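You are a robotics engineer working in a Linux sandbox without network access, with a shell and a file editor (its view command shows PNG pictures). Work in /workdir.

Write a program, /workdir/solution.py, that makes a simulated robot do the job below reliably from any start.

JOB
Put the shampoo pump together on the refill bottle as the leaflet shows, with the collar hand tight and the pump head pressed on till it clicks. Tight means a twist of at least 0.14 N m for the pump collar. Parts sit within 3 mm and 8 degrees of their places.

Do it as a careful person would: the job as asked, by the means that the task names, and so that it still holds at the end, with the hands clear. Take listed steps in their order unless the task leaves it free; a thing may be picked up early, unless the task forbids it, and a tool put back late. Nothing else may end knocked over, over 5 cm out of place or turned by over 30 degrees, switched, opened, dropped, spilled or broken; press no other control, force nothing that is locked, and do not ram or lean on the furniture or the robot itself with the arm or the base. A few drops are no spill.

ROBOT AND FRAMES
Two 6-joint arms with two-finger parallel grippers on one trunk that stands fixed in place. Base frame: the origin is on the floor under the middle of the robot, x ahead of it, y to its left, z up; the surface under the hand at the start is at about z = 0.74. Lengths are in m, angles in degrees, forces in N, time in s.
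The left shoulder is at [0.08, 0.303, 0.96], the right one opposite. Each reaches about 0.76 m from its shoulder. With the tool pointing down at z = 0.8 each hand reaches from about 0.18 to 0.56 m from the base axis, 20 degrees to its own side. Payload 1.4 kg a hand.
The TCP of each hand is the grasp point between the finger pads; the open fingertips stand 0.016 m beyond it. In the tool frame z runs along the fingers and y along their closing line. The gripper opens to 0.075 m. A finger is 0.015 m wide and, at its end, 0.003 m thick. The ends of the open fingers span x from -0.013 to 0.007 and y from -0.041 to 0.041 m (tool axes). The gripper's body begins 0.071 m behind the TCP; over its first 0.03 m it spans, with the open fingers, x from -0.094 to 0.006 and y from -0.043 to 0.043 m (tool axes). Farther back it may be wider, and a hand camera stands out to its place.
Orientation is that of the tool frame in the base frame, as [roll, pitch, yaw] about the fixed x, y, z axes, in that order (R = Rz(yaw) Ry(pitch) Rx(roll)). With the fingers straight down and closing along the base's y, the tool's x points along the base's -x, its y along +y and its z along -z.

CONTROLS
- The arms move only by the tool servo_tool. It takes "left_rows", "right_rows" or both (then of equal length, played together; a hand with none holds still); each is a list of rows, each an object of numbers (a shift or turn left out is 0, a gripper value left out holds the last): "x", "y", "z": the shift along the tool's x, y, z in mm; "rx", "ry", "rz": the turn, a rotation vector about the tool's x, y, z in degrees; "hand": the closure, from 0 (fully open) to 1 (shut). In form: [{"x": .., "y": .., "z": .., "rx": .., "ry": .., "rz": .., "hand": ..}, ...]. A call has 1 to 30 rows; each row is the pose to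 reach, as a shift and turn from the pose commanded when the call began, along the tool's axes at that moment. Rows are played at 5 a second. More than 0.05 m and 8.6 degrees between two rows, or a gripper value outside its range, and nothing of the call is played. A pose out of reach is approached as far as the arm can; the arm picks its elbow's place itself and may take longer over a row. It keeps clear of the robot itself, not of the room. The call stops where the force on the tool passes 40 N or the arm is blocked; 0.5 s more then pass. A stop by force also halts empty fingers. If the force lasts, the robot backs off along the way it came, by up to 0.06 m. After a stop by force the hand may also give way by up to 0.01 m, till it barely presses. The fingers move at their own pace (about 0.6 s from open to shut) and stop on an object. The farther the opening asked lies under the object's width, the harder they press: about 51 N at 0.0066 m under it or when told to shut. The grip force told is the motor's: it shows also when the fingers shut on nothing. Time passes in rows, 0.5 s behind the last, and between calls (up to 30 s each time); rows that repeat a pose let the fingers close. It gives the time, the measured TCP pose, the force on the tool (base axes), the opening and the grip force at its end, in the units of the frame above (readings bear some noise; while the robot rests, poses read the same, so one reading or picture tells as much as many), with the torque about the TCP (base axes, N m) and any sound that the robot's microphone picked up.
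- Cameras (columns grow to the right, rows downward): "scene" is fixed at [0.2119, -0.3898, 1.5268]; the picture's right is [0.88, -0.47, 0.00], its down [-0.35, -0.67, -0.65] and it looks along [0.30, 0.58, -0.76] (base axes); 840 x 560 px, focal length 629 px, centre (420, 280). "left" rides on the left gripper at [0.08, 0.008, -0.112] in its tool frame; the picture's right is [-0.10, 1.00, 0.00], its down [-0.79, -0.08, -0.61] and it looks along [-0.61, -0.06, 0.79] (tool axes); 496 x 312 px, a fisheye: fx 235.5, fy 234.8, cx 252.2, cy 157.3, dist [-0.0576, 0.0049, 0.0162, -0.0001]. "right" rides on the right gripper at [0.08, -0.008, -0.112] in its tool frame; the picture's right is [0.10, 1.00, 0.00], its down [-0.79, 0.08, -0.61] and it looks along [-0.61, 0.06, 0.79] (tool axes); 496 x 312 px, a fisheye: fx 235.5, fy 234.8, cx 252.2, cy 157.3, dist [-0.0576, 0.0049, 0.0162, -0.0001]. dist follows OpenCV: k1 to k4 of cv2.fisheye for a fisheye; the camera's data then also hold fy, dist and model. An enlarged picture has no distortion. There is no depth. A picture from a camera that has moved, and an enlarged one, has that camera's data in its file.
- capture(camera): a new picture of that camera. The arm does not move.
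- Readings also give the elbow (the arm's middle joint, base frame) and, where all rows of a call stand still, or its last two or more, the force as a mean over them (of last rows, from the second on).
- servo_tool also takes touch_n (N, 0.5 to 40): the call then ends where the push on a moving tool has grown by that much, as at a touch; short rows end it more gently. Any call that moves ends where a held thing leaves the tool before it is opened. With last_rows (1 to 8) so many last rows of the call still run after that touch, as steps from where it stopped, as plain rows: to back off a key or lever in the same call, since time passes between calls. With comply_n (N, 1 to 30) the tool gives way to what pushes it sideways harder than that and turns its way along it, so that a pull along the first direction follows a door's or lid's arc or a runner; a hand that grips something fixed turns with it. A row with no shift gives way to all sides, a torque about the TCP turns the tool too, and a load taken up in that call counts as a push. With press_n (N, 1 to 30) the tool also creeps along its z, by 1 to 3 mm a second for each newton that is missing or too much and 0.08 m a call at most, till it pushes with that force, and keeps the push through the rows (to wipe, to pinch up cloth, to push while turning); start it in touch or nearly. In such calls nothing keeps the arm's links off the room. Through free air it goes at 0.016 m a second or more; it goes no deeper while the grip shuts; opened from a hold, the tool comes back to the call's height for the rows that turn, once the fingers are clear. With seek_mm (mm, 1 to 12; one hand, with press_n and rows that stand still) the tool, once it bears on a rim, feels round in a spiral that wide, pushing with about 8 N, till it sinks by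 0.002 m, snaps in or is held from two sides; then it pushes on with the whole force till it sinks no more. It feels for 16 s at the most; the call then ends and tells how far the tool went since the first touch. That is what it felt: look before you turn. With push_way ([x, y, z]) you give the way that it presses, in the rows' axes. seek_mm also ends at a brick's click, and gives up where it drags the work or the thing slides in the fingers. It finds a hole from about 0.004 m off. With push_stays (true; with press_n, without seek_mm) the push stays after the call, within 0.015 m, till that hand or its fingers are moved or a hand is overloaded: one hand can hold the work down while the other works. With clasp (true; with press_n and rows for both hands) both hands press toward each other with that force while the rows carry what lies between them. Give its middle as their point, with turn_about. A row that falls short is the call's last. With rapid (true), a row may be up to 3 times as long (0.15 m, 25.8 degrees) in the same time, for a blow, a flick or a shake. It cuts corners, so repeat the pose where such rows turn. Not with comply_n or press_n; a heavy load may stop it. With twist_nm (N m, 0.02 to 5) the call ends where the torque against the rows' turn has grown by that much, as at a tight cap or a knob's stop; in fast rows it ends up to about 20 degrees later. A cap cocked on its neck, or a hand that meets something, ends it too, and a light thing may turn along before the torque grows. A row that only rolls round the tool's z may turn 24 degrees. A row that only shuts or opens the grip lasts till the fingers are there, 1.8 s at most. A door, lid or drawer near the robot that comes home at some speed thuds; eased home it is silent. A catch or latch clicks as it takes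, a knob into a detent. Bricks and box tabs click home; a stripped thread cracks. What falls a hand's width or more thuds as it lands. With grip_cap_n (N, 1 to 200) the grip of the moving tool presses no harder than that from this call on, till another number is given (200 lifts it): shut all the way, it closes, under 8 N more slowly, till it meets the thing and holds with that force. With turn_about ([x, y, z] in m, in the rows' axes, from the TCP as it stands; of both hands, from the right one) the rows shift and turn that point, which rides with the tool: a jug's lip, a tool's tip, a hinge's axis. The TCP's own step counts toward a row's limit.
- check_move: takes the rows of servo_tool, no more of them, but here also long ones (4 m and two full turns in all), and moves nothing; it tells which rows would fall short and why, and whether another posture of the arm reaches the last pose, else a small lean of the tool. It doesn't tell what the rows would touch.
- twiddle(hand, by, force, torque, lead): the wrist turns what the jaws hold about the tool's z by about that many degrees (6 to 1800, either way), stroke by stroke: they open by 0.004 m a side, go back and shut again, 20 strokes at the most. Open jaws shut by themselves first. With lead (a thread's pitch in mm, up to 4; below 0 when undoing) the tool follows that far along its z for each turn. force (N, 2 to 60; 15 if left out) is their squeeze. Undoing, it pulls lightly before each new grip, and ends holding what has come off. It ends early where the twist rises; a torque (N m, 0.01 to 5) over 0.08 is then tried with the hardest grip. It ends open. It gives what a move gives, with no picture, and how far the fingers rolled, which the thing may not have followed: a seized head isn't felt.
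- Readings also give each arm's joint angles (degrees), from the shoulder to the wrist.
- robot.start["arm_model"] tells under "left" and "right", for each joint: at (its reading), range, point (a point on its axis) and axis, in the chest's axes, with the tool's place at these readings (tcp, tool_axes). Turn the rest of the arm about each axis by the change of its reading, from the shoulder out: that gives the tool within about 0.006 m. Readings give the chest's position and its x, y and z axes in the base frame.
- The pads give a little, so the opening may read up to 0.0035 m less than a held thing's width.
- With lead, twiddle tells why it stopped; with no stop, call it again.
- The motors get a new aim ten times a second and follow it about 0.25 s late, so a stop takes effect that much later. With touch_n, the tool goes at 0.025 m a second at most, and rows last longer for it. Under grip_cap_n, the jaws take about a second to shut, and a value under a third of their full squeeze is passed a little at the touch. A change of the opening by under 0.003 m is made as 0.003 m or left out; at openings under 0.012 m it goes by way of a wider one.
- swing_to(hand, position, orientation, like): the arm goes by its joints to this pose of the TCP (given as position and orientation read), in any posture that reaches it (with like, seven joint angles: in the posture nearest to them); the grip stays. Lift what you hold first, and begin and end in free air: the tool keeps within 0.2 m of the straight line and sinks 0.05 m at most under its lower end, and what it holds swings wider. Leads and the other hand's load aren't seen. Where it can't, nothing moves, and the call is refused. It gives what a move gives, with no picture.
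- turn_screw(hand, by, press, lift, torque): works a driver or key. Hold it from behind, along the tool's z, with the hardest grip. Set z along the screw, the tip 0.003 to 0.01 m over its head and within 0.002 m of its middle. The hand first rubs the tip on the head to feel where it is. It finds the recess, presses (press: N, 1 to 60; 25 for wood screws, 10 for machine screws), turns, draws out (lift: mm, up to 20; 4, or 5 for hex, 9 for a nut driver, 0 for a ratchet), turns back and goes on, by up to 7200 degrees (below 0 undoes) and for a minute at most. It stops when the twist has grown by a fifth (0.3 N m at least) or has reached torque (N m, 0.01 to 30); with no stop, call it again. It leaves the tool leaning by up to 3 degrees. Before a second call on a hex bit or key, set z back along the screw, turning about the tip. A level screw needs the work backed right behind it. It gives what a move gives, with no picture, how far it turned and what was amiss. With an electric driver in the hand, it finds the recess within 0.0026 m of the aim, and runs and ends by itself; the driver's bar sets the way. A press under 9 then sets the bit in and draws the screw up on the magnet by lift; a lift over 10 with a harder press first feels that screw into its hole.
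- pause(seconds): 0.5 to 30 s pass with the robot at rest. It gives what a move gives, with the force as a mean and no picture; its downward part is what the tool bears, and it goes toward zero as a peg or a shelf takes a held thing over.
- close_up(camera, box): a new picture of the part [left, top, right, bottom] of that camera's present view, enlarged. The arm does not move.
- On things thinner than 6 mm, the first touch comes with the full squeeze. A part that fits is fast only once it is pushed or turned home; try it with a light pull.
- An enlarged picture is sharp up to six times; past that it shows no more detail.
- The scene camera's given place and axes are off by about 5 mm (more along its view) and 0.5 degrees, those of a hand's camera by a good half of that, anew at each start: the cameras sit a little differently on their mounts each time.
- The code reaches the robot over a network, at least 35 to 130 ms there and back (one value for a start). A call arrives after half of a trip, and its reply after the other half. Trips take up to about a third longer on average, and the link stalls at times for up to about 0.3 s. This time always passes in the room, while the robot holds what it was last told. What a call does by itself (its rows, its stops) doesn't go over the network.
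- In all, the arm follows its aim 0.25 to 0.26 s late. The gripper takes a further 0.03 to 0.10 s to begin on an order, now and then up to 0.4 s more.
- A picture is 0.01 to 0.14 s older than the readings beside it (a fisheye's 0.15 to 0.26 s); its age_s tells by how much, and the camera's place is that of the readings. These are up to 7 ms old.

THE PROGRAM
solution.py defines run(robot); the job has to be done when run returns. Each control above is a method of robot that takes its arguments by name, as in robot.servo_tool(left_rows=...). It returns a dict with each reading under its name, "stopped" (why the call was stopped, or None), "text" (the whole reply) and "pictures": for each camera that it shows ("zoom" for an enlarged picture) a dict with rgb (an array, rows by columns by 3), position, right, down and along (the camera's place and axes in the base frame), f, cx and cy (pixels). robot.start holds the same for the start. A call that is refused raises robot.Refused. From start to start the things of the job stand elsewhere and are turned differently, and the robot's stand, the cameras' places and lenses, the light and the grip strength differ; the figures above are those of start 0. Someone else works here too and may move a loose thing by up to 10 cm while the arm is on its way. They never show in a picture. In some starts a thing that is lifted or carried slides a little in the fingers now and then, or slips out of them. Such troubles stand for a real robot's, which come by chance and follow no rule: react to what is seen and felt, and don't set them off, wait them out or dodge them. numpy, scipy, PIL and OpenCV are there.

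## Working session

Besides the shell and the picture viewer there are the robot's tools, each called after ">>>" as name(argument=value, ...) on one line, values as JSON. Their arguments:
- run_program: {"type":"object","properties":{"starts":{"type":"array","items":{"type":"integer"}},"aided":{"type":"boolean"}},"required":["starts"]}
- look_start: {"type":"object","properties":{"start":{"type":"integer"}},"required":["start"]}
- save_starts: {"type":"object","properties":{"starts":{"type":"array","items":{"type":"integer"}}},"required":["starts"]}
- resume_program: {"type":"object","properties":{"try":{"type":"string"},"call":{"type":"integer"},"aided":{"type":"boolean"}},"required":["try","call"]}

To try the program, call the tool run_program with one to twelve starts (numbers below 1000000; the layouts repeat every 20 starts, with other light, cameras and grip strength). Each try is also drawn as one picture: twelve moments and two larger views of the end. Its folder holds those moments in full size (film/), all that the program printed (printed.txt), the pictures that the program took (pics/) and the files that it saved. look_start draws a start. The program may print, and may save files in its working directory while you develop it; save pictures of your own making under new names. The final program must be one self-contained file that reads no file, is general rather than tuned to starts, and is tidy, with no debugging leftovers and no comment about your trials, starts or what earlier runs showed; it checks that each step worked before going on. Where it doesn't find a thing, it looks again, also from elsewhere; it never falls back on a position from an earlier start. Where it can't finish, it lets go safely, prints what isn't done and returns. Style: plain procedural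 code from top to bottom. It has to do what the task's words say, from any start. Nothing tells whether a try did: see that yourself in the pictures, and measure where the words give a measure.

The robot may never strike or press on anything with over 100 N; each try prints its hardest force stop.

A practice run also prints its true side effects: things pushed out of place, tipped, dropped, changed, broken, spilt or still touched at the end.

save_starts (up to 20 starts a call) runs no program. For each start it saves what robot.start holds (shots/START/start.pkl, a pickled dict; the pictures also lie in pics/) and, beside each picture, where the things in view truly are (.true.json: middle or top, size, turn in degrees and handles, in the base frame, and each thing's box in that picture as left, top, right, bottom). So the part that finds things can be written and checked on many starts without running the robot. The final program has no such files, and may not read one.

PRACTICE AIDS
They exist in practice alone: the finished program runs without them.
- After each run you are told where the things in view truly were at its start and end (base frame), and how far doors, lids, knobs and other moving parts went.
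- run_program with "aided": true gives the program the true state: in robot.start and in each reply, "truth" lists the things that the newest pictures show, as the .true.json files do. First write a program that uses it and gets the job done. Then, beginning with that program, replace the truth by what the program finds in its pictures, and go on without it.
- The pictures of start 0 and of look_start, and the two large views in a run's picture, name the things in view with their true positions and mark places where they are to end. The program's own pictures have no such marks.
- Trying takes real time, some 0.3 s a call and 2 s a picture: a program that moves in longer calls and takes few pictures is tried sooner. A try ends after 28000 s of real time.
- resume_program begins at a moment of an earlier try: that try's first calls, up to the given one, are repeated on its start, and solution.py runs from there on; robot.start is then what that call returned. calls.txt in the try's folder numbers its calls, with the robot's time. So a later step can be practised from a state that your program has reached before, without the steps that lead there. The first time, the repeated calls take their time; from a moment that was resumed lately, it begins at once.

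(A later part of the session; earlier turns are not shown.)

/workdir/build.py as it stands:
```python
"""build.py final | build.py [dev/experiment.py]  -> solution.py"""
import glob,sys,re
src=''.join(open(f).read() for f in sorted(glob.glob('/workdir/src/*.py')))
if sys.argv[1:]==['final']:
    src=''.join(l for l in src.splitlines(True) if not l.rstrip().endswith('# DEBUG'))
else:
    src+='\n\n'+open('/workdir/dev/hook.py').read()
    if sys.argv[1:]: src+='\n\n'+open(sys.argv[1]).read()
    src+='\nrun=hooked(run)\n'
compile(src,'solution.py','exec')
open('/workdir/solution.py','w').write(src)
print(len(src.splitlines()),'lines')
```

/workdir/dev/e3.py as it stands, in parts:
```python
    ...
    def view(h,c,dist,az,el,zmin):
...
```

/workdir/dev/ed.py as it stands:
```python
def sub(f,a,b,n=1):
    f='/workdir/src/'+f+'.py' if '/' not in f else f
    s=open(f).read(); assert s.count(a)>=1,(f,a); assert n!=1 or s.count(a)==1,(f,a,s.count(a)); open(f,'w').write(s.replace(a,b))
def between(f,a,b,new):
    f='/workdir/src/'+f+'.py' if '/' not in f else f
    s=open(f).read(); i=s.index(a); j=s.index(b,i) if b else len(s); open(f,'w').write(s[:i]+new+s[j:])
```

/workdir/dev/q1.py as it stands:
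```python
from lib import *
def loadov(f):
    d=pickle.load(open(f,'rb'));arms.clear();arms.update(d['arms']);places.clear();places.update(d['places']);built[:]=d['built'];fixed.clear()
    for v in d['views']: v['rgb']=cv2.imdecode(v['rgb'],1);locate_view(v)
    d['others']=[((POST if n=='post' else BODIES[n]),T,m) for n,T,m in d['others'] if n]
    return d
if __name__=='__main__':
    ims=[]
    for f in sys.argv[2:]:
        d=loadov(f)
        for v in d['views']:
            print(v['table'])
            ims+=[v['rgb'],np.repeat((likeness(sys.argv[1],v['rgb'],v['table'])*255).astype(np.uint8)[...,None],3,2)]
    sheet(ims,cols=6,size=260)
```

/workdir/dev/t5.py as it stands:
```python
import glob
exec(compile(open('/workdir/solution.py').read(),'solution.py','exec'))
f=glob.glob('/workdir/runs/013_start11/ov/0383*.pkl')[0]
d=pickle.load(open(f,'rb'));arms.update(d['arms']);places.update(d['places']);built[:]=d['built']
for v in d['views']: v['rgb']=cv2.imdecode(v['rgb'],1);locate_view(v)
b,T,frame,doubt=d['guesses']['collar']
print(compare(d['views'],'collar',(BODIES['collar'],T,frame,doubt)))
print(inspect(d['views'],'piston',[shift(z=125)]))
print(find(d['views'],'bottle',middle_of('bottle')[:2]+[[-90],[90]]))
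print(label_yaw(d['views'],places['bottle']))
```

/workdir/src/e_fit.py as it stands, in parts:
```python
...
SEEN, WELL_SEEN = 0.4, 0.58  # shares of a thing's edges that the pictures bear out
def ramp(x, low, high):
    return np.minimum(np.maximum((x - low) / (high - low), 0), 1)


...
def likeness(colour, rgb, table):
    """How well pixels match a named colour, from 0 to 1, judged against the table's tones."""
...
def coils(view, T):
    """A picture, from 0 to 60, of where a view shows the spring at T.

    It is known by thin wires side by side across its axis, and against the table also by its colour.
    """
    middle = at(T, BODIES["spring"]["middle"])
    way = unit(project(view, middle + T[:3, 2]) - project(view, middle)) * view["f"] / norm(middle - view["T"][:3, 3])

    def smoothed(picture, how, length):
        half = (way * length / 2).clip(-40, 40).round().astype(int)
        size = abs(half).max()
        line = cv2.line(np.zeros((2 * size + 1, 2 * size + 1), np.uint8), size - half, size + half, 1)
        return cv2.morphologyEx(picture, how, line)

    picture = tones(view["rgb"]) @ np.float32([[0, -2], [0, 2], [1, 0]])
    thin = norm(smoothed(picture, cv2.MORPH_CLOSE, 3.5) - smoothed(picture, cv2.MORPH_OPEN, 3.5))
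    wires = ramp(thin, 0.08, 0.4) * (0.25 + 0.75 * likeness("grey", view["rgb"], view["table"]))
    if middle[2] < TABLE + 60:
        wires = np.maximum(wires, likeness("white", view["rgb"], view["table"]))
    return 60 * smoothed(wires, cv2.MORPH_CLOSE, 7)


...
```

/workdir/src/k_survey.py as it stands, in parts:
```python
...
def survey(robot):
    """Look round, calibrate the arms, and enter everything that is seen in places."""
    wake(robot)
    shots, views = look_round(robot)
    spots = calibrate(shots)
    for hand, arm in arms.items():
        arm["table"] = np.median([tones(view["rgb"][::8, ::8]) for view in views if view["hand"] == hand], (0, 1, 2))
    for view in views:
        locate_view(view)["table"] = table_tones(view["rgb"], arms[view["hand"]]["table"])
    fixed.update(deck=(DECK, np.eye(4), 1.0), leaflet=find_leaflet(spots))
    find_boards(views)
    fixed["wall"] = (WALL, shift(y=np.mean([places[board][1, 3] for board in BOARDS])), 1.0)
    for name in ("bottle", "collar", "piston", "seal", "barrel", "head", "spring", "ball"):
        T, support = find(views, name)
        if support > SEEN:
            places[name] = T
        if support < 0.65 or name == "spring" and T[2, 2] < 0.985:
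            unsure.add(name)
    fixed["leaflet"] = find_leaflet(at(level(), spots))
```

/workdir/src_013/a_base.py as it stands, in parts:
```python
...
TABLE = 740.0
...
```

```bash
cd /workdir && PYTHONPATH=dev python3 - <<'EOF'
from ed import *
sub('e_fit','''    wires = ramp(thin, 0.08, 0.4) * (0.25 + 0.75 * likeness("grey", view["rgb"], view["table"]))
    if middle[2] < TABLE + 60:
        wires = np.maximum(wires, likeness("white", view["rgb"], view["table"]))
''','''    grey = likeness("grey", view["rgb"], view["table"])
    wires = np.maximum(ramp(thin, 0.08, 0.4) * (0.25 + 0.75 * grey), grey * (middle[2] < TABLE + 60))
''')
sub('k_survey','        if support > SEEN:','        if support > 0.28:')
EOF
python3 build.py; cd /tmp/t_start0; python3 /workdir/dev/t5.py | tail -1; cd /workdir/dev; python3 t3.py '../runs/013_start*/ov/*fit_spring.pkl' | cut -c1-60
```

```text
2289 lines
(90.0, 0.0)
11:0181_fit_spring {spring: 0.88} old 0.94 err [-2.03 -3.46 
11:0183_fit_spring {spring: 0.82} old 0.82 err [-2.   -3.17 
13:0187_fit_spring {spring: 0.91} old 0.95 err [-1.17 -2.57 
13:0189_fit_spring {spring: 0.79} old 0.86 err [-1.16 -2.72 
3:0269_fit_spring {spring: 0.38} old 0.49 err [ 1.72  2.71 -
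3:0271_fit_spring {spring: 0.34} old 0.54 err [ 1.63  1.23 -
6:0195_fit_spring {spring: 0.74} old 0.74 err [ 1.55 -0.91 -
6:0197_fit_spring {spring: 0.64} old 0.69 err [-1.77 -1.99 -
7:0240_fit_spring {spring: 0.48} old 0.69 err [-6.33  4.3  1
7:0242_fit_spring {spring: 0} old 0.00 err [-10.27   2.3   1
7:0263_fit_spring {spring: 0} old 0.00 err [-0.54 -1.41 -0.8
7:0283_fit_spring {spring: 0} old 0.00 err [ 0.35 -0.93 -3.2
7:0303_fit_spring {spring: 0} old 0.00 err [ 0.58 -0.75 -3.3
7:0323_fit_spring {spring: 0} old 0.00 err [ 0.48 -0.88 -3.2
8:0188_fit_spring {spring: 0.62} old 0.58 err [ 3.66 -1.57 -
8:0190_fit_spring {spring: 0.63} old 0.62 err [ 8.91 -3.5  -
```

>>> run_program(starts=[20,21,22,23,24,25,27,28,29,31,33,36], aided=true)

```text
start 20: the program ran to its end; ended at 1251 s after 864 calls; force stops 0; side effects: sp bottle is still touched; picture: runs/015_start20/film.png
truly, at the start (base frame, m): refill bottle middle [0.518, 0.146, 0.801], turned -103.0 degrees; neck seal middle [0.496, 0.26, 0.753], turned 87.0 degrees; pump barrel middle [0.58, 0.337, 0.759], turned -163.0 degrees; valve ball middle [0.468, 0.438, 0.746], turned -165.0 degrees; pump spring middle [0.511, 0.335, 0.763], turned 21.0 degrees; piston middle [0.471, -0.007, 0.773], turned -134.0 degrees; pump collar middle [0.505, -0.138, 0.766], turned 87.0 degrees; pump head middle [0.441, -0.161, 0.752], turned -112.0 degrees; valve board middle [0.515, 0.32, 0.78], turned -90.0 degrees; plunger board middle [0.523, -0.073, 0.748], turned -103.0 degrees
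truly, at the end (base frame, m): refill bottle middle [0.378, -0.008, 0.801], turned -106.0 degrees; pump barrel middle [0.378, -0.008, 0.814], turned 103.0 degrees; piston middle [0.379, -0.008, 0.89], turned -53.0 degrees; pump collar middle [0.378, -0.008, 0.866], turned 0.0 degrees; pump head middle [0.441, -0.161, 0.752], turned -112.0 degrees; plunger board middle [0.523, -0.073, 0.748], turned -103.0 degrees; valve board middle [0.515, 0.32, 0.78], turned -90.0 degrees; shampoo pump leaflet middle [0.764, 0.02, 0.873], turned -96.0 degrees
^^^^^^^^^^^^^^^
  File "solution.py", line 2216, in call
    if DEV['time']>LIMIT['time']: raise Abort('too long')
                                  ^^^^^^^^^^^^^^^^^^^^^^^
<run_path>.Abort: too long

start 21: the program ran to its end; ended at 434 s after 363 calls; force stops 0; side effects: sp seal is still touched; picture: runs/015_start21/film.png
truly, at the start (base frame, m): refill bottle middle [0.527, -0.008, 0.801], turned -68.0 degrees; neck seal middle [0.577, 0.255, 0.75], turned 115.0 degrees; pump barrel middle [0.447, 0.221, 0.761], turned -29.0 degrees; valve ball middle [0.463, 0.32, 0.746], turned -110.0 degrees; pump spring middle [0.508, 0.236, 0.763], turned -7.0 degrees; piston middle [0.568, -0.323, 0.748], turned -176.0 degrees; pump collar middle [0.568, -0.221, 0.766], turned 81.0 degrees; pump head middle [0.528, -0.148, 0.76], turned -36.0 degrees; plunger board middle [0.525, -0.202, 0.748], turned -94.0 degrees
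truly, at the end (base frame, m): refill bottle middle [0.378, 0.005, 0.801], turned -69.0 degrees; neck seal middle [0.379, 0.004, 0.872], turned 48.0 degrees; pump barrel middle [0.447, 0.221, 0.761], turned -29.0 degrees; pump spring middle [0.508, 0.236, 0.763], turned -7.0 degrees; piston middle [0.568, -0.323, 0.748], turned -176.0 degrees; pump collar middle [0.568, -0.221, 0.766], turned 81.0 degrees; pump head middle [0.528, -0.148, 0.76], turned -36.0 degrees; plunger board middle [0.525, -0.202, 0.748], turned -94.0 degrees; valve board middle [0.513, 0.159, 0.78], turned -85.0 degrees; shampoo pump leaflet middle [0.784, 0.026, 0.873], turned -93.0 degrees
197, in log
    if DEV['problems']>=LIMIT['problems']: raise Abort('too many problems')
                                           ^^^^^^^^^^^^^^^^^^^^^^^^^^^^^^^^
<run_path>.Abort: too many problems

start 22: the program ran to its end; ended at 1254 s after 590 calls; force stops 0; side effects: sp head is still touched; picture: runs/015_start22/film.png
truly, at the start (base frame, m): refill bottle middle [0.51, 0.134, 0.801], turned -100.0 degrees; neck seal middle [0.563, 0.378, 0.753], turned -23.0 degrees; pump barrel middle [0.474, 0.208, 0.751], turned 80.0 degrees; valve ball middle [0.429, 0.33, 0.746], turned -141.0 degrees; pump spring middle [0.515, 0.364, 0.763], turned -13.0 degrees; piston middle [0.437, -0.017, 0.773], turned -1.0 degrees; pump collar middle [0.594, -0.086, 0.764], turned -118.0 degrees; pump head middle [0.463, -0.119, 0.76], turned 115.0 degrees; valve board middle [0.515, 0.32, 0.78], turned -90.0 degrees
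truly, at the end (base frame, m): refill bottle middle [0.377, 0.01, 0.801], turned -100.0 degrees; pump barrel middle [0.377, 0.01, 0.814], turned 179.0 degrees; valve ball middle [0.378, 0.01, 0.828], turned 35.0 degrees; piston middle [0.378, 0.01, 0.89], turned 4.0 degrees; pump collar middle [0.377, 0.01, 0.866], turned -157.0 degrees; pump head middle [0.373, -0.005, 0.943], turned -96.0 degrees; plunger board middle [0.51, -0.07, 0.748], turned -89.0 degrees; valve board middle [0.515, 0.32, 0.78], turned -90.0 degrees
(int).tolist())
  File "solution.py", line 2216, in call
    if DEV['time']>LIMIT['time']: raise Abort('too long')
                                  ^^^^^^^^^^^^^^^^^^^^^^^
<run_path>.Abort: too long

start 23: the program ran to its end; ended at 195 s after 128 calls; force stops 0; side effects: none; picture: runs/015_start23/film.png
truly, at the start (base frame, m): refill bottle middle [0.508, 0.17, 0.801], turned -77.0 degrees; neck seal middle [0.443, 0.34, 0.753], turned -94.0 degrees; pump barrel middle [0.59, 0.421, 0.755], turned 64.0 degrees; valve ball middle [0.482, 0.495, 0.746], turned 47.0 degrees; pump spring middle [0.542, 0.472, 0.749], turned -1.0 degrees; piston middle [0.57, -0.026, 0.773], turned 110.0 degrees; pump collar middle [0.491, -0.059, 0.766], turned -10.0 degrees; pump head middle [0.459, 0.044, 0.76], turned -26.0 degrees; valve board middle [0.515, 0.37, 0.78], turned -90.0 degrees
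truly, at the end (base frame, m): refill bottle middle [0.373, 0.007, 0.801], turned -77.0 degrees; neck seal middle [0.373, 0.007, 0.862], turned 43.0 degrees; pump barrel middle [0.59, 0.421, 0.755], turned 64.0 degrees; valve ball middle [0.482, 0.495, 0.746], turned 47.0 degrees; pump spring middle [0.542, 0.472, 0.749], turned -1.0 degrees; piston middle [0.57, -0.026, 0.773], turned 110.0 degrees; pump collar middle [0.491, -0.059, 0.766], turned -10.0 degrees; pump head middle [0.459, 0.044, 0.76], turned -26.0 degrees; valve board middle [0.515, 0.37, 0.78], turned -90.0 degrees; shampoo pump leaflet middle [0.768, 0.118, 0.873], turned -84.0 degrees; pen pot middle [0.85, 0.68, 0.789], turned -70.0 degrees; plunger board middle [0.515, -0.005, 0.748], turned -90.0 degrees
   with open(name,'wb') as f: pickle.dump(obj,f)
                               ~~~~~~~~~~~^^^^^^^
_pickle.PicklingError: Can't pickle <class '<run_path>.Grasp'>: import of module '<run_path>' failed

start 24: the program ran to its end; ended at 318 s after 195 calls; force stops 0; side effects: none; picture: runs/015_start24/film.png
truly, at the start (base frame, m): refill bottle middle [0.522, 0.06, 0.801], turned -95.0 degrees; neck seal middle [0.512, 0.2, 0.753], turned 0.0 degrees; pump barrel middle [0.627, 0.23, 0.751], turned -38.0 degrees; valve ball middle [0.48, 0.295, 0.754], turned 83.0 degrees; pump spring middle [0.428, 0.222, 0.755], turned -15.0 degrees; piston middle [0.573, -0.097, 0.773], turned -84.0 degrees; pump collar middle [0.464, -0.197, 0.763], turned 166.0 degrees; pump head middle [0.495, -0.133, 0.76], turned -170.0 degrees; valve board middle [0.515, 0.27, 0.78], turned -90.0 degrees; plunger board middle [0.518, -0.102, 0.748], turned -90.0 degrees
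truly, at the end (base frame, m): refill bottle middle [0.384, -0.002, 0.801], turned -95.0 degrees; neck seal middle [0.384, -0.002, 0.862], turned 25.0 degrees; pump barrel middle [0.627, 0.23, 0.751], turned -38.0 degrees; valve ball middle [0.48, 0.295, 0.754], turned 83.0 degrees; pump spring middle [0.428, 0.222, 0.755], turned -15.0 degrees; piston middle [0.573, -0.097, 0.773], turned -84.0 degrees; pump collar middle [0.464, -0.197, 0.763], turned 166.0 degrees; pump head middle [0.495, -0.133, 0.76], turned -170.0 degrees; valve board middle [0.515, 0.27, 0.78], turned -90.0 degrees; shampoo pump leaflet middle [0.763, 0.178, 0.873], turned -91.0 degrees; plunger board middle [0.518, -0.102, 0.748], turned -90.0 degrees; pen pot middle [0.85, 0.58, 0.789], turned -70.0 degrees
   with open(name,'wb') as f: pickle.dump(obj,f)
                               ~~~~~~~~~~~^^^^^^^
_pickle.PicklingError: Can't pickle <class '<run_path>.Grasp'>: import of module '<run_path>' failed

start 25: the program ran to its end; ended at 1258 s after 782 calls; force stops 0; side effects: sp head is still touched; picture: runs/015_start25/film.png
truly, at the start (base frame, m): refill bottle middle [0.541, 0.098, 0.801], turned -77.0 degrees; neck seal middle [0.443, 0.235, 0.753], turned -134.0 degrees; pump barrel middle [0.539, 0.262, 0.759], turned -89.0 degrees; valve ball middle [0.457, 0.4, 0.746], turned 128.0 degrees; pump spring middle [0.586, 0.356, 0.763], turned 53.0 degrees; piston middle [0.451, -0.04, 0.773], turned 3.0 degrees; pump collar middle [0.529, -0.19, 0.766], turned -126.0 degrees; pump head middle [0.523, -0.059, 0.76], turned 118.0 degrees; valve board middle [0.518, 0.283, 0.78], turned -90.0 degrees; plunger board middle [0.509, -0.121, 0.748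], turned -99.0 degrees
truly, at the end (base frame, m): refill bottle middle [0.384, 0.004, 0.801], turned -75.0 degrees; neck seal middle [0.384, 0.005, 0.862], turned -15.0 degrees; pump barrel middle [0.384, 0.005, 0.814], turned 134.0 degrees; pump spring middle [0.384, 0.005, 0.85], turned 88.0 degrees; piston middle [0.384, 0.004, 0.89], turned -73.0 degrees; pump collar middle [0.384, 0.004, 0.867], turned -52.0 degrees; pump head middle [0.387, -0.013, 0.937], turned -72.0 degrees; plunger board middle [0.509, -0.121, 0.748], turned -99.0 degrees; shampoo pump leaflet middle [0.74, 0.058, 0.873], turned -93.0 degrees; valve board middle [0.518, 0.283, 0.78], turned -90.0 degrees
(int).tolist())
  File "solution.py", line 2216, in call
    if DEV['time']>LIMIT['time']: raise Abort('too long')
                                  ^^^^^^^^^^^^^^^^^^^^^^^
<run_path>.Abort: too long

start 27: the program ran to its end; ended at 190 s after 126 calls; force stops 0; side effects: none; picture: runs/015_start27/film.png
truly, at the start (base frame, m): refill bottle middle [0.501, 0.165, 0.801], turned -109.0 degrees; neck seal middle [0.43, 0.286, 0.75], turned 168.0 degrees; pump barrel middle [0.536, 0.4, 0.76], turned 75.0 degrees; valve ball middle [0.367, 0.339, 0.746], turned -40.0 degrees; pump spring middle [0.605, 0.318, 0.749], turned -78.0 degrees; piston middle [0.453, -0.094, 0.773], turned -104.0 degrees; pump collar middle [0.511, -0.113, 0.766], turned 111.0 degrees; pump head middle [0.591, 0.004, 0.76], turned 161.0 degrees; valve board middle [0.512, 0.313, 0.78], turned -87.0 degrees
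truly, at the end (base frame, m): refill bottle middle [0.379, 0.0, 0.801], turned -109.0 degrees; neck seal middle [0.379, -0.001, 0.861], turned 41.0 degrees; pump barrel middle [0.536, 0.4, 0.76], turned 75.0 degrees; valve ball middle [0.367, 0.339, 0.746], turned -40.0 degrees; pump spring middle [0.605, 0.318, 0.749], turned -78.0 degrees; piston middle [0.453, -0.094, 0.773], turned -104.0 degrees; pump collar middle [0.511, -0.113, 0.766], turned 111.0 degrees; pump head middle [0.591, 0.004, 0.76], turned 161.0 degrees; valve board middle [0.512, 0.313, 0.78], turned -87.0 degrees; shampoo pump leaflet middle [0.775, 0.172, 0.873], turned -82.0 degrees; pen pot middle [0.85, 0.63, 0.789], turned -70.0 degrees; plunger board middle [0.523, -0.044, 0.748], turned -94.0 degrees
   with open(name,'wb') as f: pickle.dump(obj,f)
                               ~~~~~~~~~~~^^^^^^^
_pickle.PicklingError: Can't pickle <class '<run_path>.Grasp'>: import of module '<run_path>' failed

start 28: the program ran to its end; ended at 1257 s after 599 calls; force stops 0; side effects: sp bottle is still touched; picture: runs/015_start28/film.png
truly, at the start (base frame, m): refill bottle middle [0.516, 0.117, 0.801], turned -96.0 degrees; neck seal middle [0.437, 0.197, 0.746], turned 12.0 degrees; pump barrel middle [0.519, 0.259, 0.759], turned -58.0 degrees; pump spring middle [0.468, 0.276, 0.757], turned -115.0 degrees; piston middle [0.439, -0.15, 0.773], turned -86.0 degrees; pump collar middle [0.572, -0.034, 0.763], turned 179.0 degrees; pump head middle [0.489, -0.193, 0.76], turned -71.0 degrees; valve board middle [0.533, 0.263, 0.78], turned -95.0 degrees; plunger board middle [0.506, -0.11, 0.748], turned -86.0 degrees
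truly, at the end (base frame, m): refill bottle middle [0.39, 0.003, 0.801], turned -97.0 degrees; neck seal middle [0.39, 0.004, 0.861], turned 10.0 degrees; pump barrel middle [0.39, 0.004, 0.813], turned 83.0 degrees; piston middle [0.391, 0.004, 0.89], turned -41.0 degrees; pump collar middle [0.39, 0.003, 0.87], turned -2.0 degrees; pump head middle [0.489, -0.193, 0.76], turned -71.0 degrees; plunger board middle [0.505, -0.11, 0.748], turned -86.0 degrees; valve board middle [0.534, 0.264, 0.78], turned -95.0 degrees; shampoo pump leaflet middle [0.764, 0.016, 0.873], turned -98.0 degrees
^^^^^^^^^^^^^^^
  File "solution.py", line 2216, in call
    if DEV['time']>LIMIT['time']: raise Abort('too long')
                                  ^^^^^^^^^^^^^^^^^^^^^^^
<run_path>.Abort: too long

start 29: the program ran to its end; ended at 1143 s after 724 calls; force stops 0; side effects: sp head is still touched; picture: runs/015_start29/film.png
truly, at the start (base frame, m): refill bottle middle [0.527, -0.042, 0.801], turned -100.0 degrees; neck seal middle [0.537, 0.243, 0.753], turned -133.0 degrees; pump barrel middle [0.495, 0.106, 0.759], turned -152.0 degrees; valve ball middle [0.41, 0.322, 0.746], turned -83.0 degrees; pump spring middle [0.594, 0.258, 0.763], turned -109.0 degrees; piston middle [0.473, -0.282, 0.773], turned -152.0 degrees; pump collar middle [0.571, -0.272, 0.764], turned 81.0 degrees; pump head middle [0.452, -0.131, 0.76], turned 158.0 degrees; plunger board middle [0.501, -0.199, 0.748], turned -82.0 degrees
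truly, at the end (base frame, m): refill bottle middle [0.391, 0.008, 0.801], turned -105.0 degrees; neck seal middle [0.391, 0.008, 0.862], turned -16.0 degrees; pump barrel middle [0.391, 0.008, 0.814], turned 108.0 degrees; valve ball middle [0.39, 0.008, 0.828], turned 103.0 degrees; pump spring middle [0.391, 0.009, 0.85], turned -109.0 degrees; piston middle [0.391, 0.008, 0.893], turned -75.0 degrees; pump collar middle [0.391, 0.008, 0.866], turned 104.0 degrees; pump head middle [0.387, -0.008, 0.927], turned -105.0 degrees; valve board middle [0.537, 0.18, 0.78], turned -84.0 degrees; plunger board middle [0.5, -0.199, 0.748], turned -83.0 degrees; shampoo pump leaflet middle [0.756, -0.152, 0.873], turned -80.0 degrees
197, in log
    if DEV['problems']>=LIMIT['problems']: raise Abort('too many problems')
                                           ^^^^^^^^^^^^^^^^^^^^^^^^^^^^^^^^
<run_path>.Abort: too many problems

start 31: the program ran to its end; ended at 1088 s after 521 calls; force stops 0; side effects: sp spring is still touched; picture: runs/015_start31/film.png
truly, at the start (base frame, m): refill bottle middle [0.518, -0.011, 0.801], turned -87.0 degrees; neck seal middle [0.494, 0.141, 0.753], turned -107.0 degrees; pump barrel middle [0.545, 0.238, 0.759], turned -68.0 degrees; pump spring middle [0.442, 0.097, 0.763], turned -74.0 degrees; piston middle [0.471, -0.274, 0.748], turned 174.0 degrees; pump collar middle [0.529, -0.187, 0.766], turned 100.0 degrees; pump head middle [0.58, -0.321, 0.752], turned -150.0 degrees
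truly, at the end (base frame, m): refill bottle middle [0.384, 0.0, 0.801], turned -86.0 degrees; neck seal middle [0.385, -0.001, 0.862], turned 34.0 degrees; pump barrel middle [0.384, -0.001, 0.814], turned 106.0 degrees; pump spring middle [0.39, -0.006, 0.901], turned -112.0 degrees; piston middle [0.471, -0.274, 0.748], turned 174.0 degrees; pump collar middle [0.529, -0.187, 0.766], turned 100.0 degrees; pump head middle [0.58, -0.321, 0.752], turned -150.0 degrees; plunger board middle [0.512, -0.161, 0.748], turned -96.0 degrees; valve board middle [0.515, 0.17, 0.78], turned -90.0 degrees; shampoo pump leaflet middle [0.789, 0.06, 0.873], turned -91.0 degrees
197, in log
    if DEV['problems']>=LIMIT['problems']: raise Abort('too many problems')
                                           ^^^^^^^^^^^^^^^^^^^^^^^^^^^^^^^^
<run_path>.Abort: too many problems

start 33: the program ran to its end; ended at 932 s after 562 calls; force stops 0; side effects: none; picture: runs/015_start33/film.png
truly, at the start (base frame, m): refill bottle middle [0.516, 0.012, 0.801], turned -75.0 degrees; neck seal middle [0.562, 0.268, 0.745], turned -91.0 degrees; pump barrel middle [0.541, 0.055, 0.751], turned 99.0 degrees; valve ball middle [0.5, 0.173, 0.754], turned 147.0 degrees; pump spring middle [0.465, 0.141, 0.763], turned -58.0 degrees; piston middle [0.465, -0.294, 0.773], turned -48.0 degrees; pump collar middle [0.596, -0.194, 0.763], turned -72.0 degrees; pump head middle [0.477, -0.182, 0.76], turned -51.0 degrees; plunger board middle [0.505, -0.236, 0.748], turned -96.0 degrees
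truly, at the end (base frame, m): refill bottle middle [0.391, 0.007, 0.801], turned -74.0 degrees; neck seal middle [0.391, 0.008, 0.861], turned -164.0 degrees; pump barrel middle [0.391, 0.008, 0.813], turned 110.0 degrees; valve ball middle [0.391, 0.008, 0.827], turned -97.0 degrees; pump spring middle [0.391, 0.008, 0.85], turned 26.0 degrees; piston middle [0.39, 0.006, 0.89], turned 25.0 degrees; pump collar middle [0.391, 0.007, 0.866], turned -94.0 degrees; pump head middle [0.393, -0.013, 0.916], turned -75.0 degrees; plunger board middle [0.505, -0.236, 0.748], turned -96.0 degrees; valve board middle [0.514, 0.157, 0.78], turned -96.0 degrees
The pump is assembled.

start 36: the program ran to its end; ended at 906 s after 530 calls; force stops 0; side effects: none; picture: runs/015_start36/film.png
truly, at the start (base frame, m): refill bottle middle [0.532, 0.034, 0.801], turned -83.0 degrees; neck seal middle [0.426, 0.204, 0.745], turned -90.0 degrees; pump barrel middle [0.564, 0.291, 0.759], turned -38.0 degrees; valve ball middle [0.495, 0.334, 0.746], turned 122.0 degrees; pump spring middle [0.494, 0.14, 0.763], turned -104.0 degrees; piston middle [0.451, -0.23, 0.773], turned 40.0 degrees; pump collar middle [0.548, -0.249, 0.763], turned -14.0 degrees; pump head middle [0.479, -0.098, 0.76], turned -102.0 degrees; plunger board middle [0.515, -0.155, 0.748], turned -90.0 degrees
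truly, at the end (base frame, m): refill bottle middle [0.401, 0.005, 0.801], turned -83.0 degrees; neck seal middle [0.401, 0.006, 0.861], turned -85.0 degrees; pump barrel middle [0.401, 0.006, 0.813], turned -69.0 degrees; pump spring middle [0.401, 0.005, 0.85], turned -35.0 degrees; piston middle [0.401, 0.003, 0.89], turned 128.0 degrees; pump collar middle [0.401, 0.005, 0.866], turned -18.0 degrees; pump head middle [0.402, -0.016, 0.916], turned -83.0 degrees; valve board middle [0.528, 0.207, 0.78], turned -86.0 degrees; plunger board middle [0.515, -0.155, 0.748], turned -90.0 degrees
The pump is assembled.
```

```bash
cd /workdir; ls; ls runs | tail -30; wc -l src/*; cat dev/hook.py
```

```text
build.py
data
data_bak013
dev
pics
runs
shots
solution.py
src
src_013
src_old1
start0
survey.py
013_start3
013_start4
013_start6
013_start7
013_start8
013_start9
014_start20
014_start21
014_start22
014_start23
014_start24
014_start25
014_start27
014_start28
014_start29
014_start31
014_start33
014_start36
015_start20
015_start21
015_start22
015_start23
015_start24
015_start25
015_start27
015_start28
015_start29
015_start31
015_start33
015_start36
   174 src/a_base.py
   132 src/c_shape.py
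    66 src/d_models.py
   183 src/e_fit.py
   203 src/f_robot.py
   121 src/h_calib.py
   253 src/i_find.py
   350 src/j_plan.py
    57 src/k_survey.py
   217 src/l_look.py
   249 src/m_hands.py
   172 src/n_job.py
  2177 total
import pickle,time,os,traceback,sys,copy,re
np.set_printoptions(precision=2,suppress=True,linewidth=200,legacy='1.25')
DEV={'calls':0,'time':0,'truth':{},'first':{},'t0':time.time(),'gauge':np.eye(4),'n':0,'dyn':[]}
NAMES={'bottle':'refill bottle','seal':'neck seal','barrel':'pump barrel','ball':'valve ball','spring':'pump spring','piston':'piston','collar':'pump collar','head':'pump head','valve board':'valve board','plunger board':'plunger board'}
START=int(re.search(r'start(\d+)',os.getcwd()).group(1)) if 'start' in os.getcwd() else 0
def fmt(a):
    if isinstance(a,float): return '%.2f'%a
    if isinstance(a,dict): return '{'+', '.join(f'{k}: {fmt(v)}' for k,v in a.items())+'}'
    if isinstance(a,(list,tuple)): return '['+', '.join(map(fmt,a))+']'
    if isinstance(a,np.ndarray) and a.shape==(4,4): return '<%s z%s y%.0f>'%(a[:3,3].round(1),a[:3,2].round(2),heading(a[:3,0]))
    return str(a)
class Abort(Exception): pass
LIMIT={'problems':4,'time':1250}
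def log(*a):
    _log(*a)
    if a and isinstance(a[0],str) and a[0]=='PROBLEM':
        DEV['problems']=DEV.get('problems',0)+1
        if DEV['problems']>=LIMIT['problems']: raise Abort('too many problems')
def _log(*a):
    with open('log.txt','a') as f: f.write('%d %.0fs '%(DEV['calls'],DEV['time'])+' '.join(map(fmt,a))+'\n')
def keep_truth(r):
    t=r.get('truth')
    if t:
        for x in (t['things'] if isinstance(t,dict) and 'things' in t else t):
            if isinstance(x,dict): DEV['truth'][x['name']]=dict(x,call=DEV['calls']);DEV['first'].setdefault(x['name'],x)
def report(*names):
    for n in names:
        t=DEV['truth'].get(NAMES[n])
        if t:
            c=np.array(t['centre'])*1e3
            log('   TRUTH',n,c,'tilt',t['tilt'],'yaw',t['yaw'],'z',np.array(t['foot_top_z'])*1e3-740,'age',DEV['calls']-t['call'],*(('err',at(inv(DEV['gauge']),middle_of(n))-c,'tilt',angle_between(places[n][:3,2],UP)) if n in places else ()),{k:v for k,v in t.items() if k not in ('name','centre','size','yaw','tilt','foot_top_z','box','call')} or '')
class Spy:
    def __init__(s,robot): s.robot=robot;s.start=robot.start;s.Refused=robot.Refused;keep_truth(robot.start)
    def __getattr__(s,name):
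        def call(**k):
            DEV['calls']+=1
            if DEV['time']>LIMIT['time']: raise Abort('too long')
            try: r=getattr(s.robot,name)(**k)
            except s.Refused as e:
                log('REFUSED',name,str(e)[:300]);raise
            DEV['time']=r.get('time',DEV['time']);keep_truth(r)
            if 'left_position' in r:
                DEV['reply']={k:v for k,v in r.items() if k not in('pictures','truth')}
                DEV['dyn'].append((DEV['calls'],name,{h:a.get('command') for h,a in arms.items()},DEV['reply']))
                other=[l for l in r['text'].split('\n') if l and not re.match(r'(left|right|time|chest)',l)]
                if other and name!='swing_to': log('   SAID',name,' | '.join(other)[:500])
            return r
        return call
def dump(name,obj):
    with open(name,'wb') as f: pickle.dump(obj,f)
def checkpoint(tag):
    dump('state_%s.pkl'%tag,dict(arms=arms,places=places,fixed=fixed,built=built,unsure=unsure,dev={k:DEV[k] for k in ('calls','time','truth','first','gauge')},extra=DEV.get('extra')))
    log('CHECKPOINT',tag)
def restore(path):
    d=pickle.load(open(path,'rb'));arms.update(d['arms']);places.update(d['places']);fixed.update(d['fixed']);built[:]=d['built'];unsure.update(d['unsure']);DEV.update(d['dev']);DEV['extra']=d['extra']
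def cached(robot):
    P,A,Gg,L=pickle.load(open(f'/workdir/data/found{START}.pkl','rb'))
    wake(robot)
    for h in SIDE: arms[h].update({k:A[h][k] for k in ('base','offset','mount','table')})
    places.update(P);fixed['leaflet']=(solid('white',blocks=L[0]['pieces'],spacing=50),*L[1:]);DEV['gauge']=Gg
    fixed['wall']=(WALL,shift(y=np.mean([places[b][1,3] for b in BOARDS])),1.0)
    fixed['deck']=(DECK,np.eye(4),1.0)
    follow(robot,{h:sweep(h,arms[h]['q'],REST) for h in SIDE})
def pack(v): return {**{k:x for k,x in v.items() if k!='hands'},'rgb':cv2.imencode('.jpg',v['rgb'],[1,97])[1]}
def bodyname(b): return next((n for n in LOOKS if LOOKS[n]['edges'] is b['edges'] or BODIES[n] is b),'post' if b is POST else None)
_fit,_find=fit,find
def overlay(v,cam,things,others):
    v=dict(v,T=cam);im=v['rgb'].copy()
    for body,T in things:
        p,t,a,free=visible_edges(v,body,T,[*v['hands'],*others,*[(b,U,0) for b,U in things if U is not T]])
        for u,f in zip(project(v,p),free): cv2.circle(im,tuple(u.round().astype(int).tolist()),1,(0,255,0) if f else (255,255,0),-1)
    return im
def keep(kind,views,names,things,cams,others,**more):
    DEV['n']+=1;os.makedirs('ov',exist_ok=True);tag='ov/%04d_%s_%s'%(DEV['calls'],kind,'_'.join(map(str,names)))
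    if len(views)>5 or not views: return
    cv2.imwrite(tag+'.jpg',np.hstack([overlay(v,cams.get(v['stand'],v['T']),things,others) for v in views])[...,::-1],[1,88])
    dump(tag+'.pkl',dict(views=[pack(v) for v in views],arms=arms,places=places,built=built,truth=DEV['truth'],gauge=DEV['gauge'],others=[(bodyname(b),T,m) for b,T,m in others],**more))
_fit_hard=fit_hard
def fit_hard(views,guesses,others,*a,**k):
    r=_fit_hard(views,guesses,others,*a,**k)
    if 1:
        keep('fit',views,list(guesses),[(b,r[0][n]@P) for n,g in guesses.items() for b,P in [(g[0],np.eye(4)),*g[0]['riders']]],r[2],others,guesses={n:(bodyname(g[0]),*g[1:]) for n,g in guesses.items()},result=r,sought=a[0])
    return r
def find(views,name,*a,**k):
    DEV['finding']=True
    try: T,sup=_find(views,name,*a,**k)
    finally: DEV['finding']=False
    keep('find',views,[name],[(LOOKS[name],T)] if T is not None else [],{},around(name),args=a,result=T)
    log('found',name,T,sup)
    return T,sup
def hooked(f):
    def g(robot):
        try: f(Spy(robot))
        except Exception:
            log(traceback.format_exc());print(traceback.format_exc()[-200:])
        log('real',time.time()-DEV['t0'],'cpu',time.process_time());dump('dyn.pkl',DEV['dyn'])
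    return g

def gauge():
    names=[n for n in places if NAMES[n] in DEV['truth']]
    A=np.array([np.array(DEV['truth'][NAMES[n]]['centre'])*1e3 for n in names]);B=np.array([middle_of(n) for n in names])
    ok=norm(A-B)<25;a=A[ok]-A[ok].mean(0);b=B[ok]-B[ok].mean(0);yaw=np.degrees(np.arctan2((a[:,0]*b[:,1]-a[:,1]*b[:,0]).sum(),(a[:,:2]*b[:,:2]).sum()))
    DEV['gauge']=shift(*B[ok].mean(0)[:2])@rz(yaw)@shift(*-A[ok].mean(0)[:2]);log('survey errors',dict(zip(names,at(inv(DEV['gauge']),B)-A)),'unsure',unsure)
_survey=survey
def survey(robot):
    _survey(robot)
    if DEV['truth']: gauge()
    checkpoint('survey')
```

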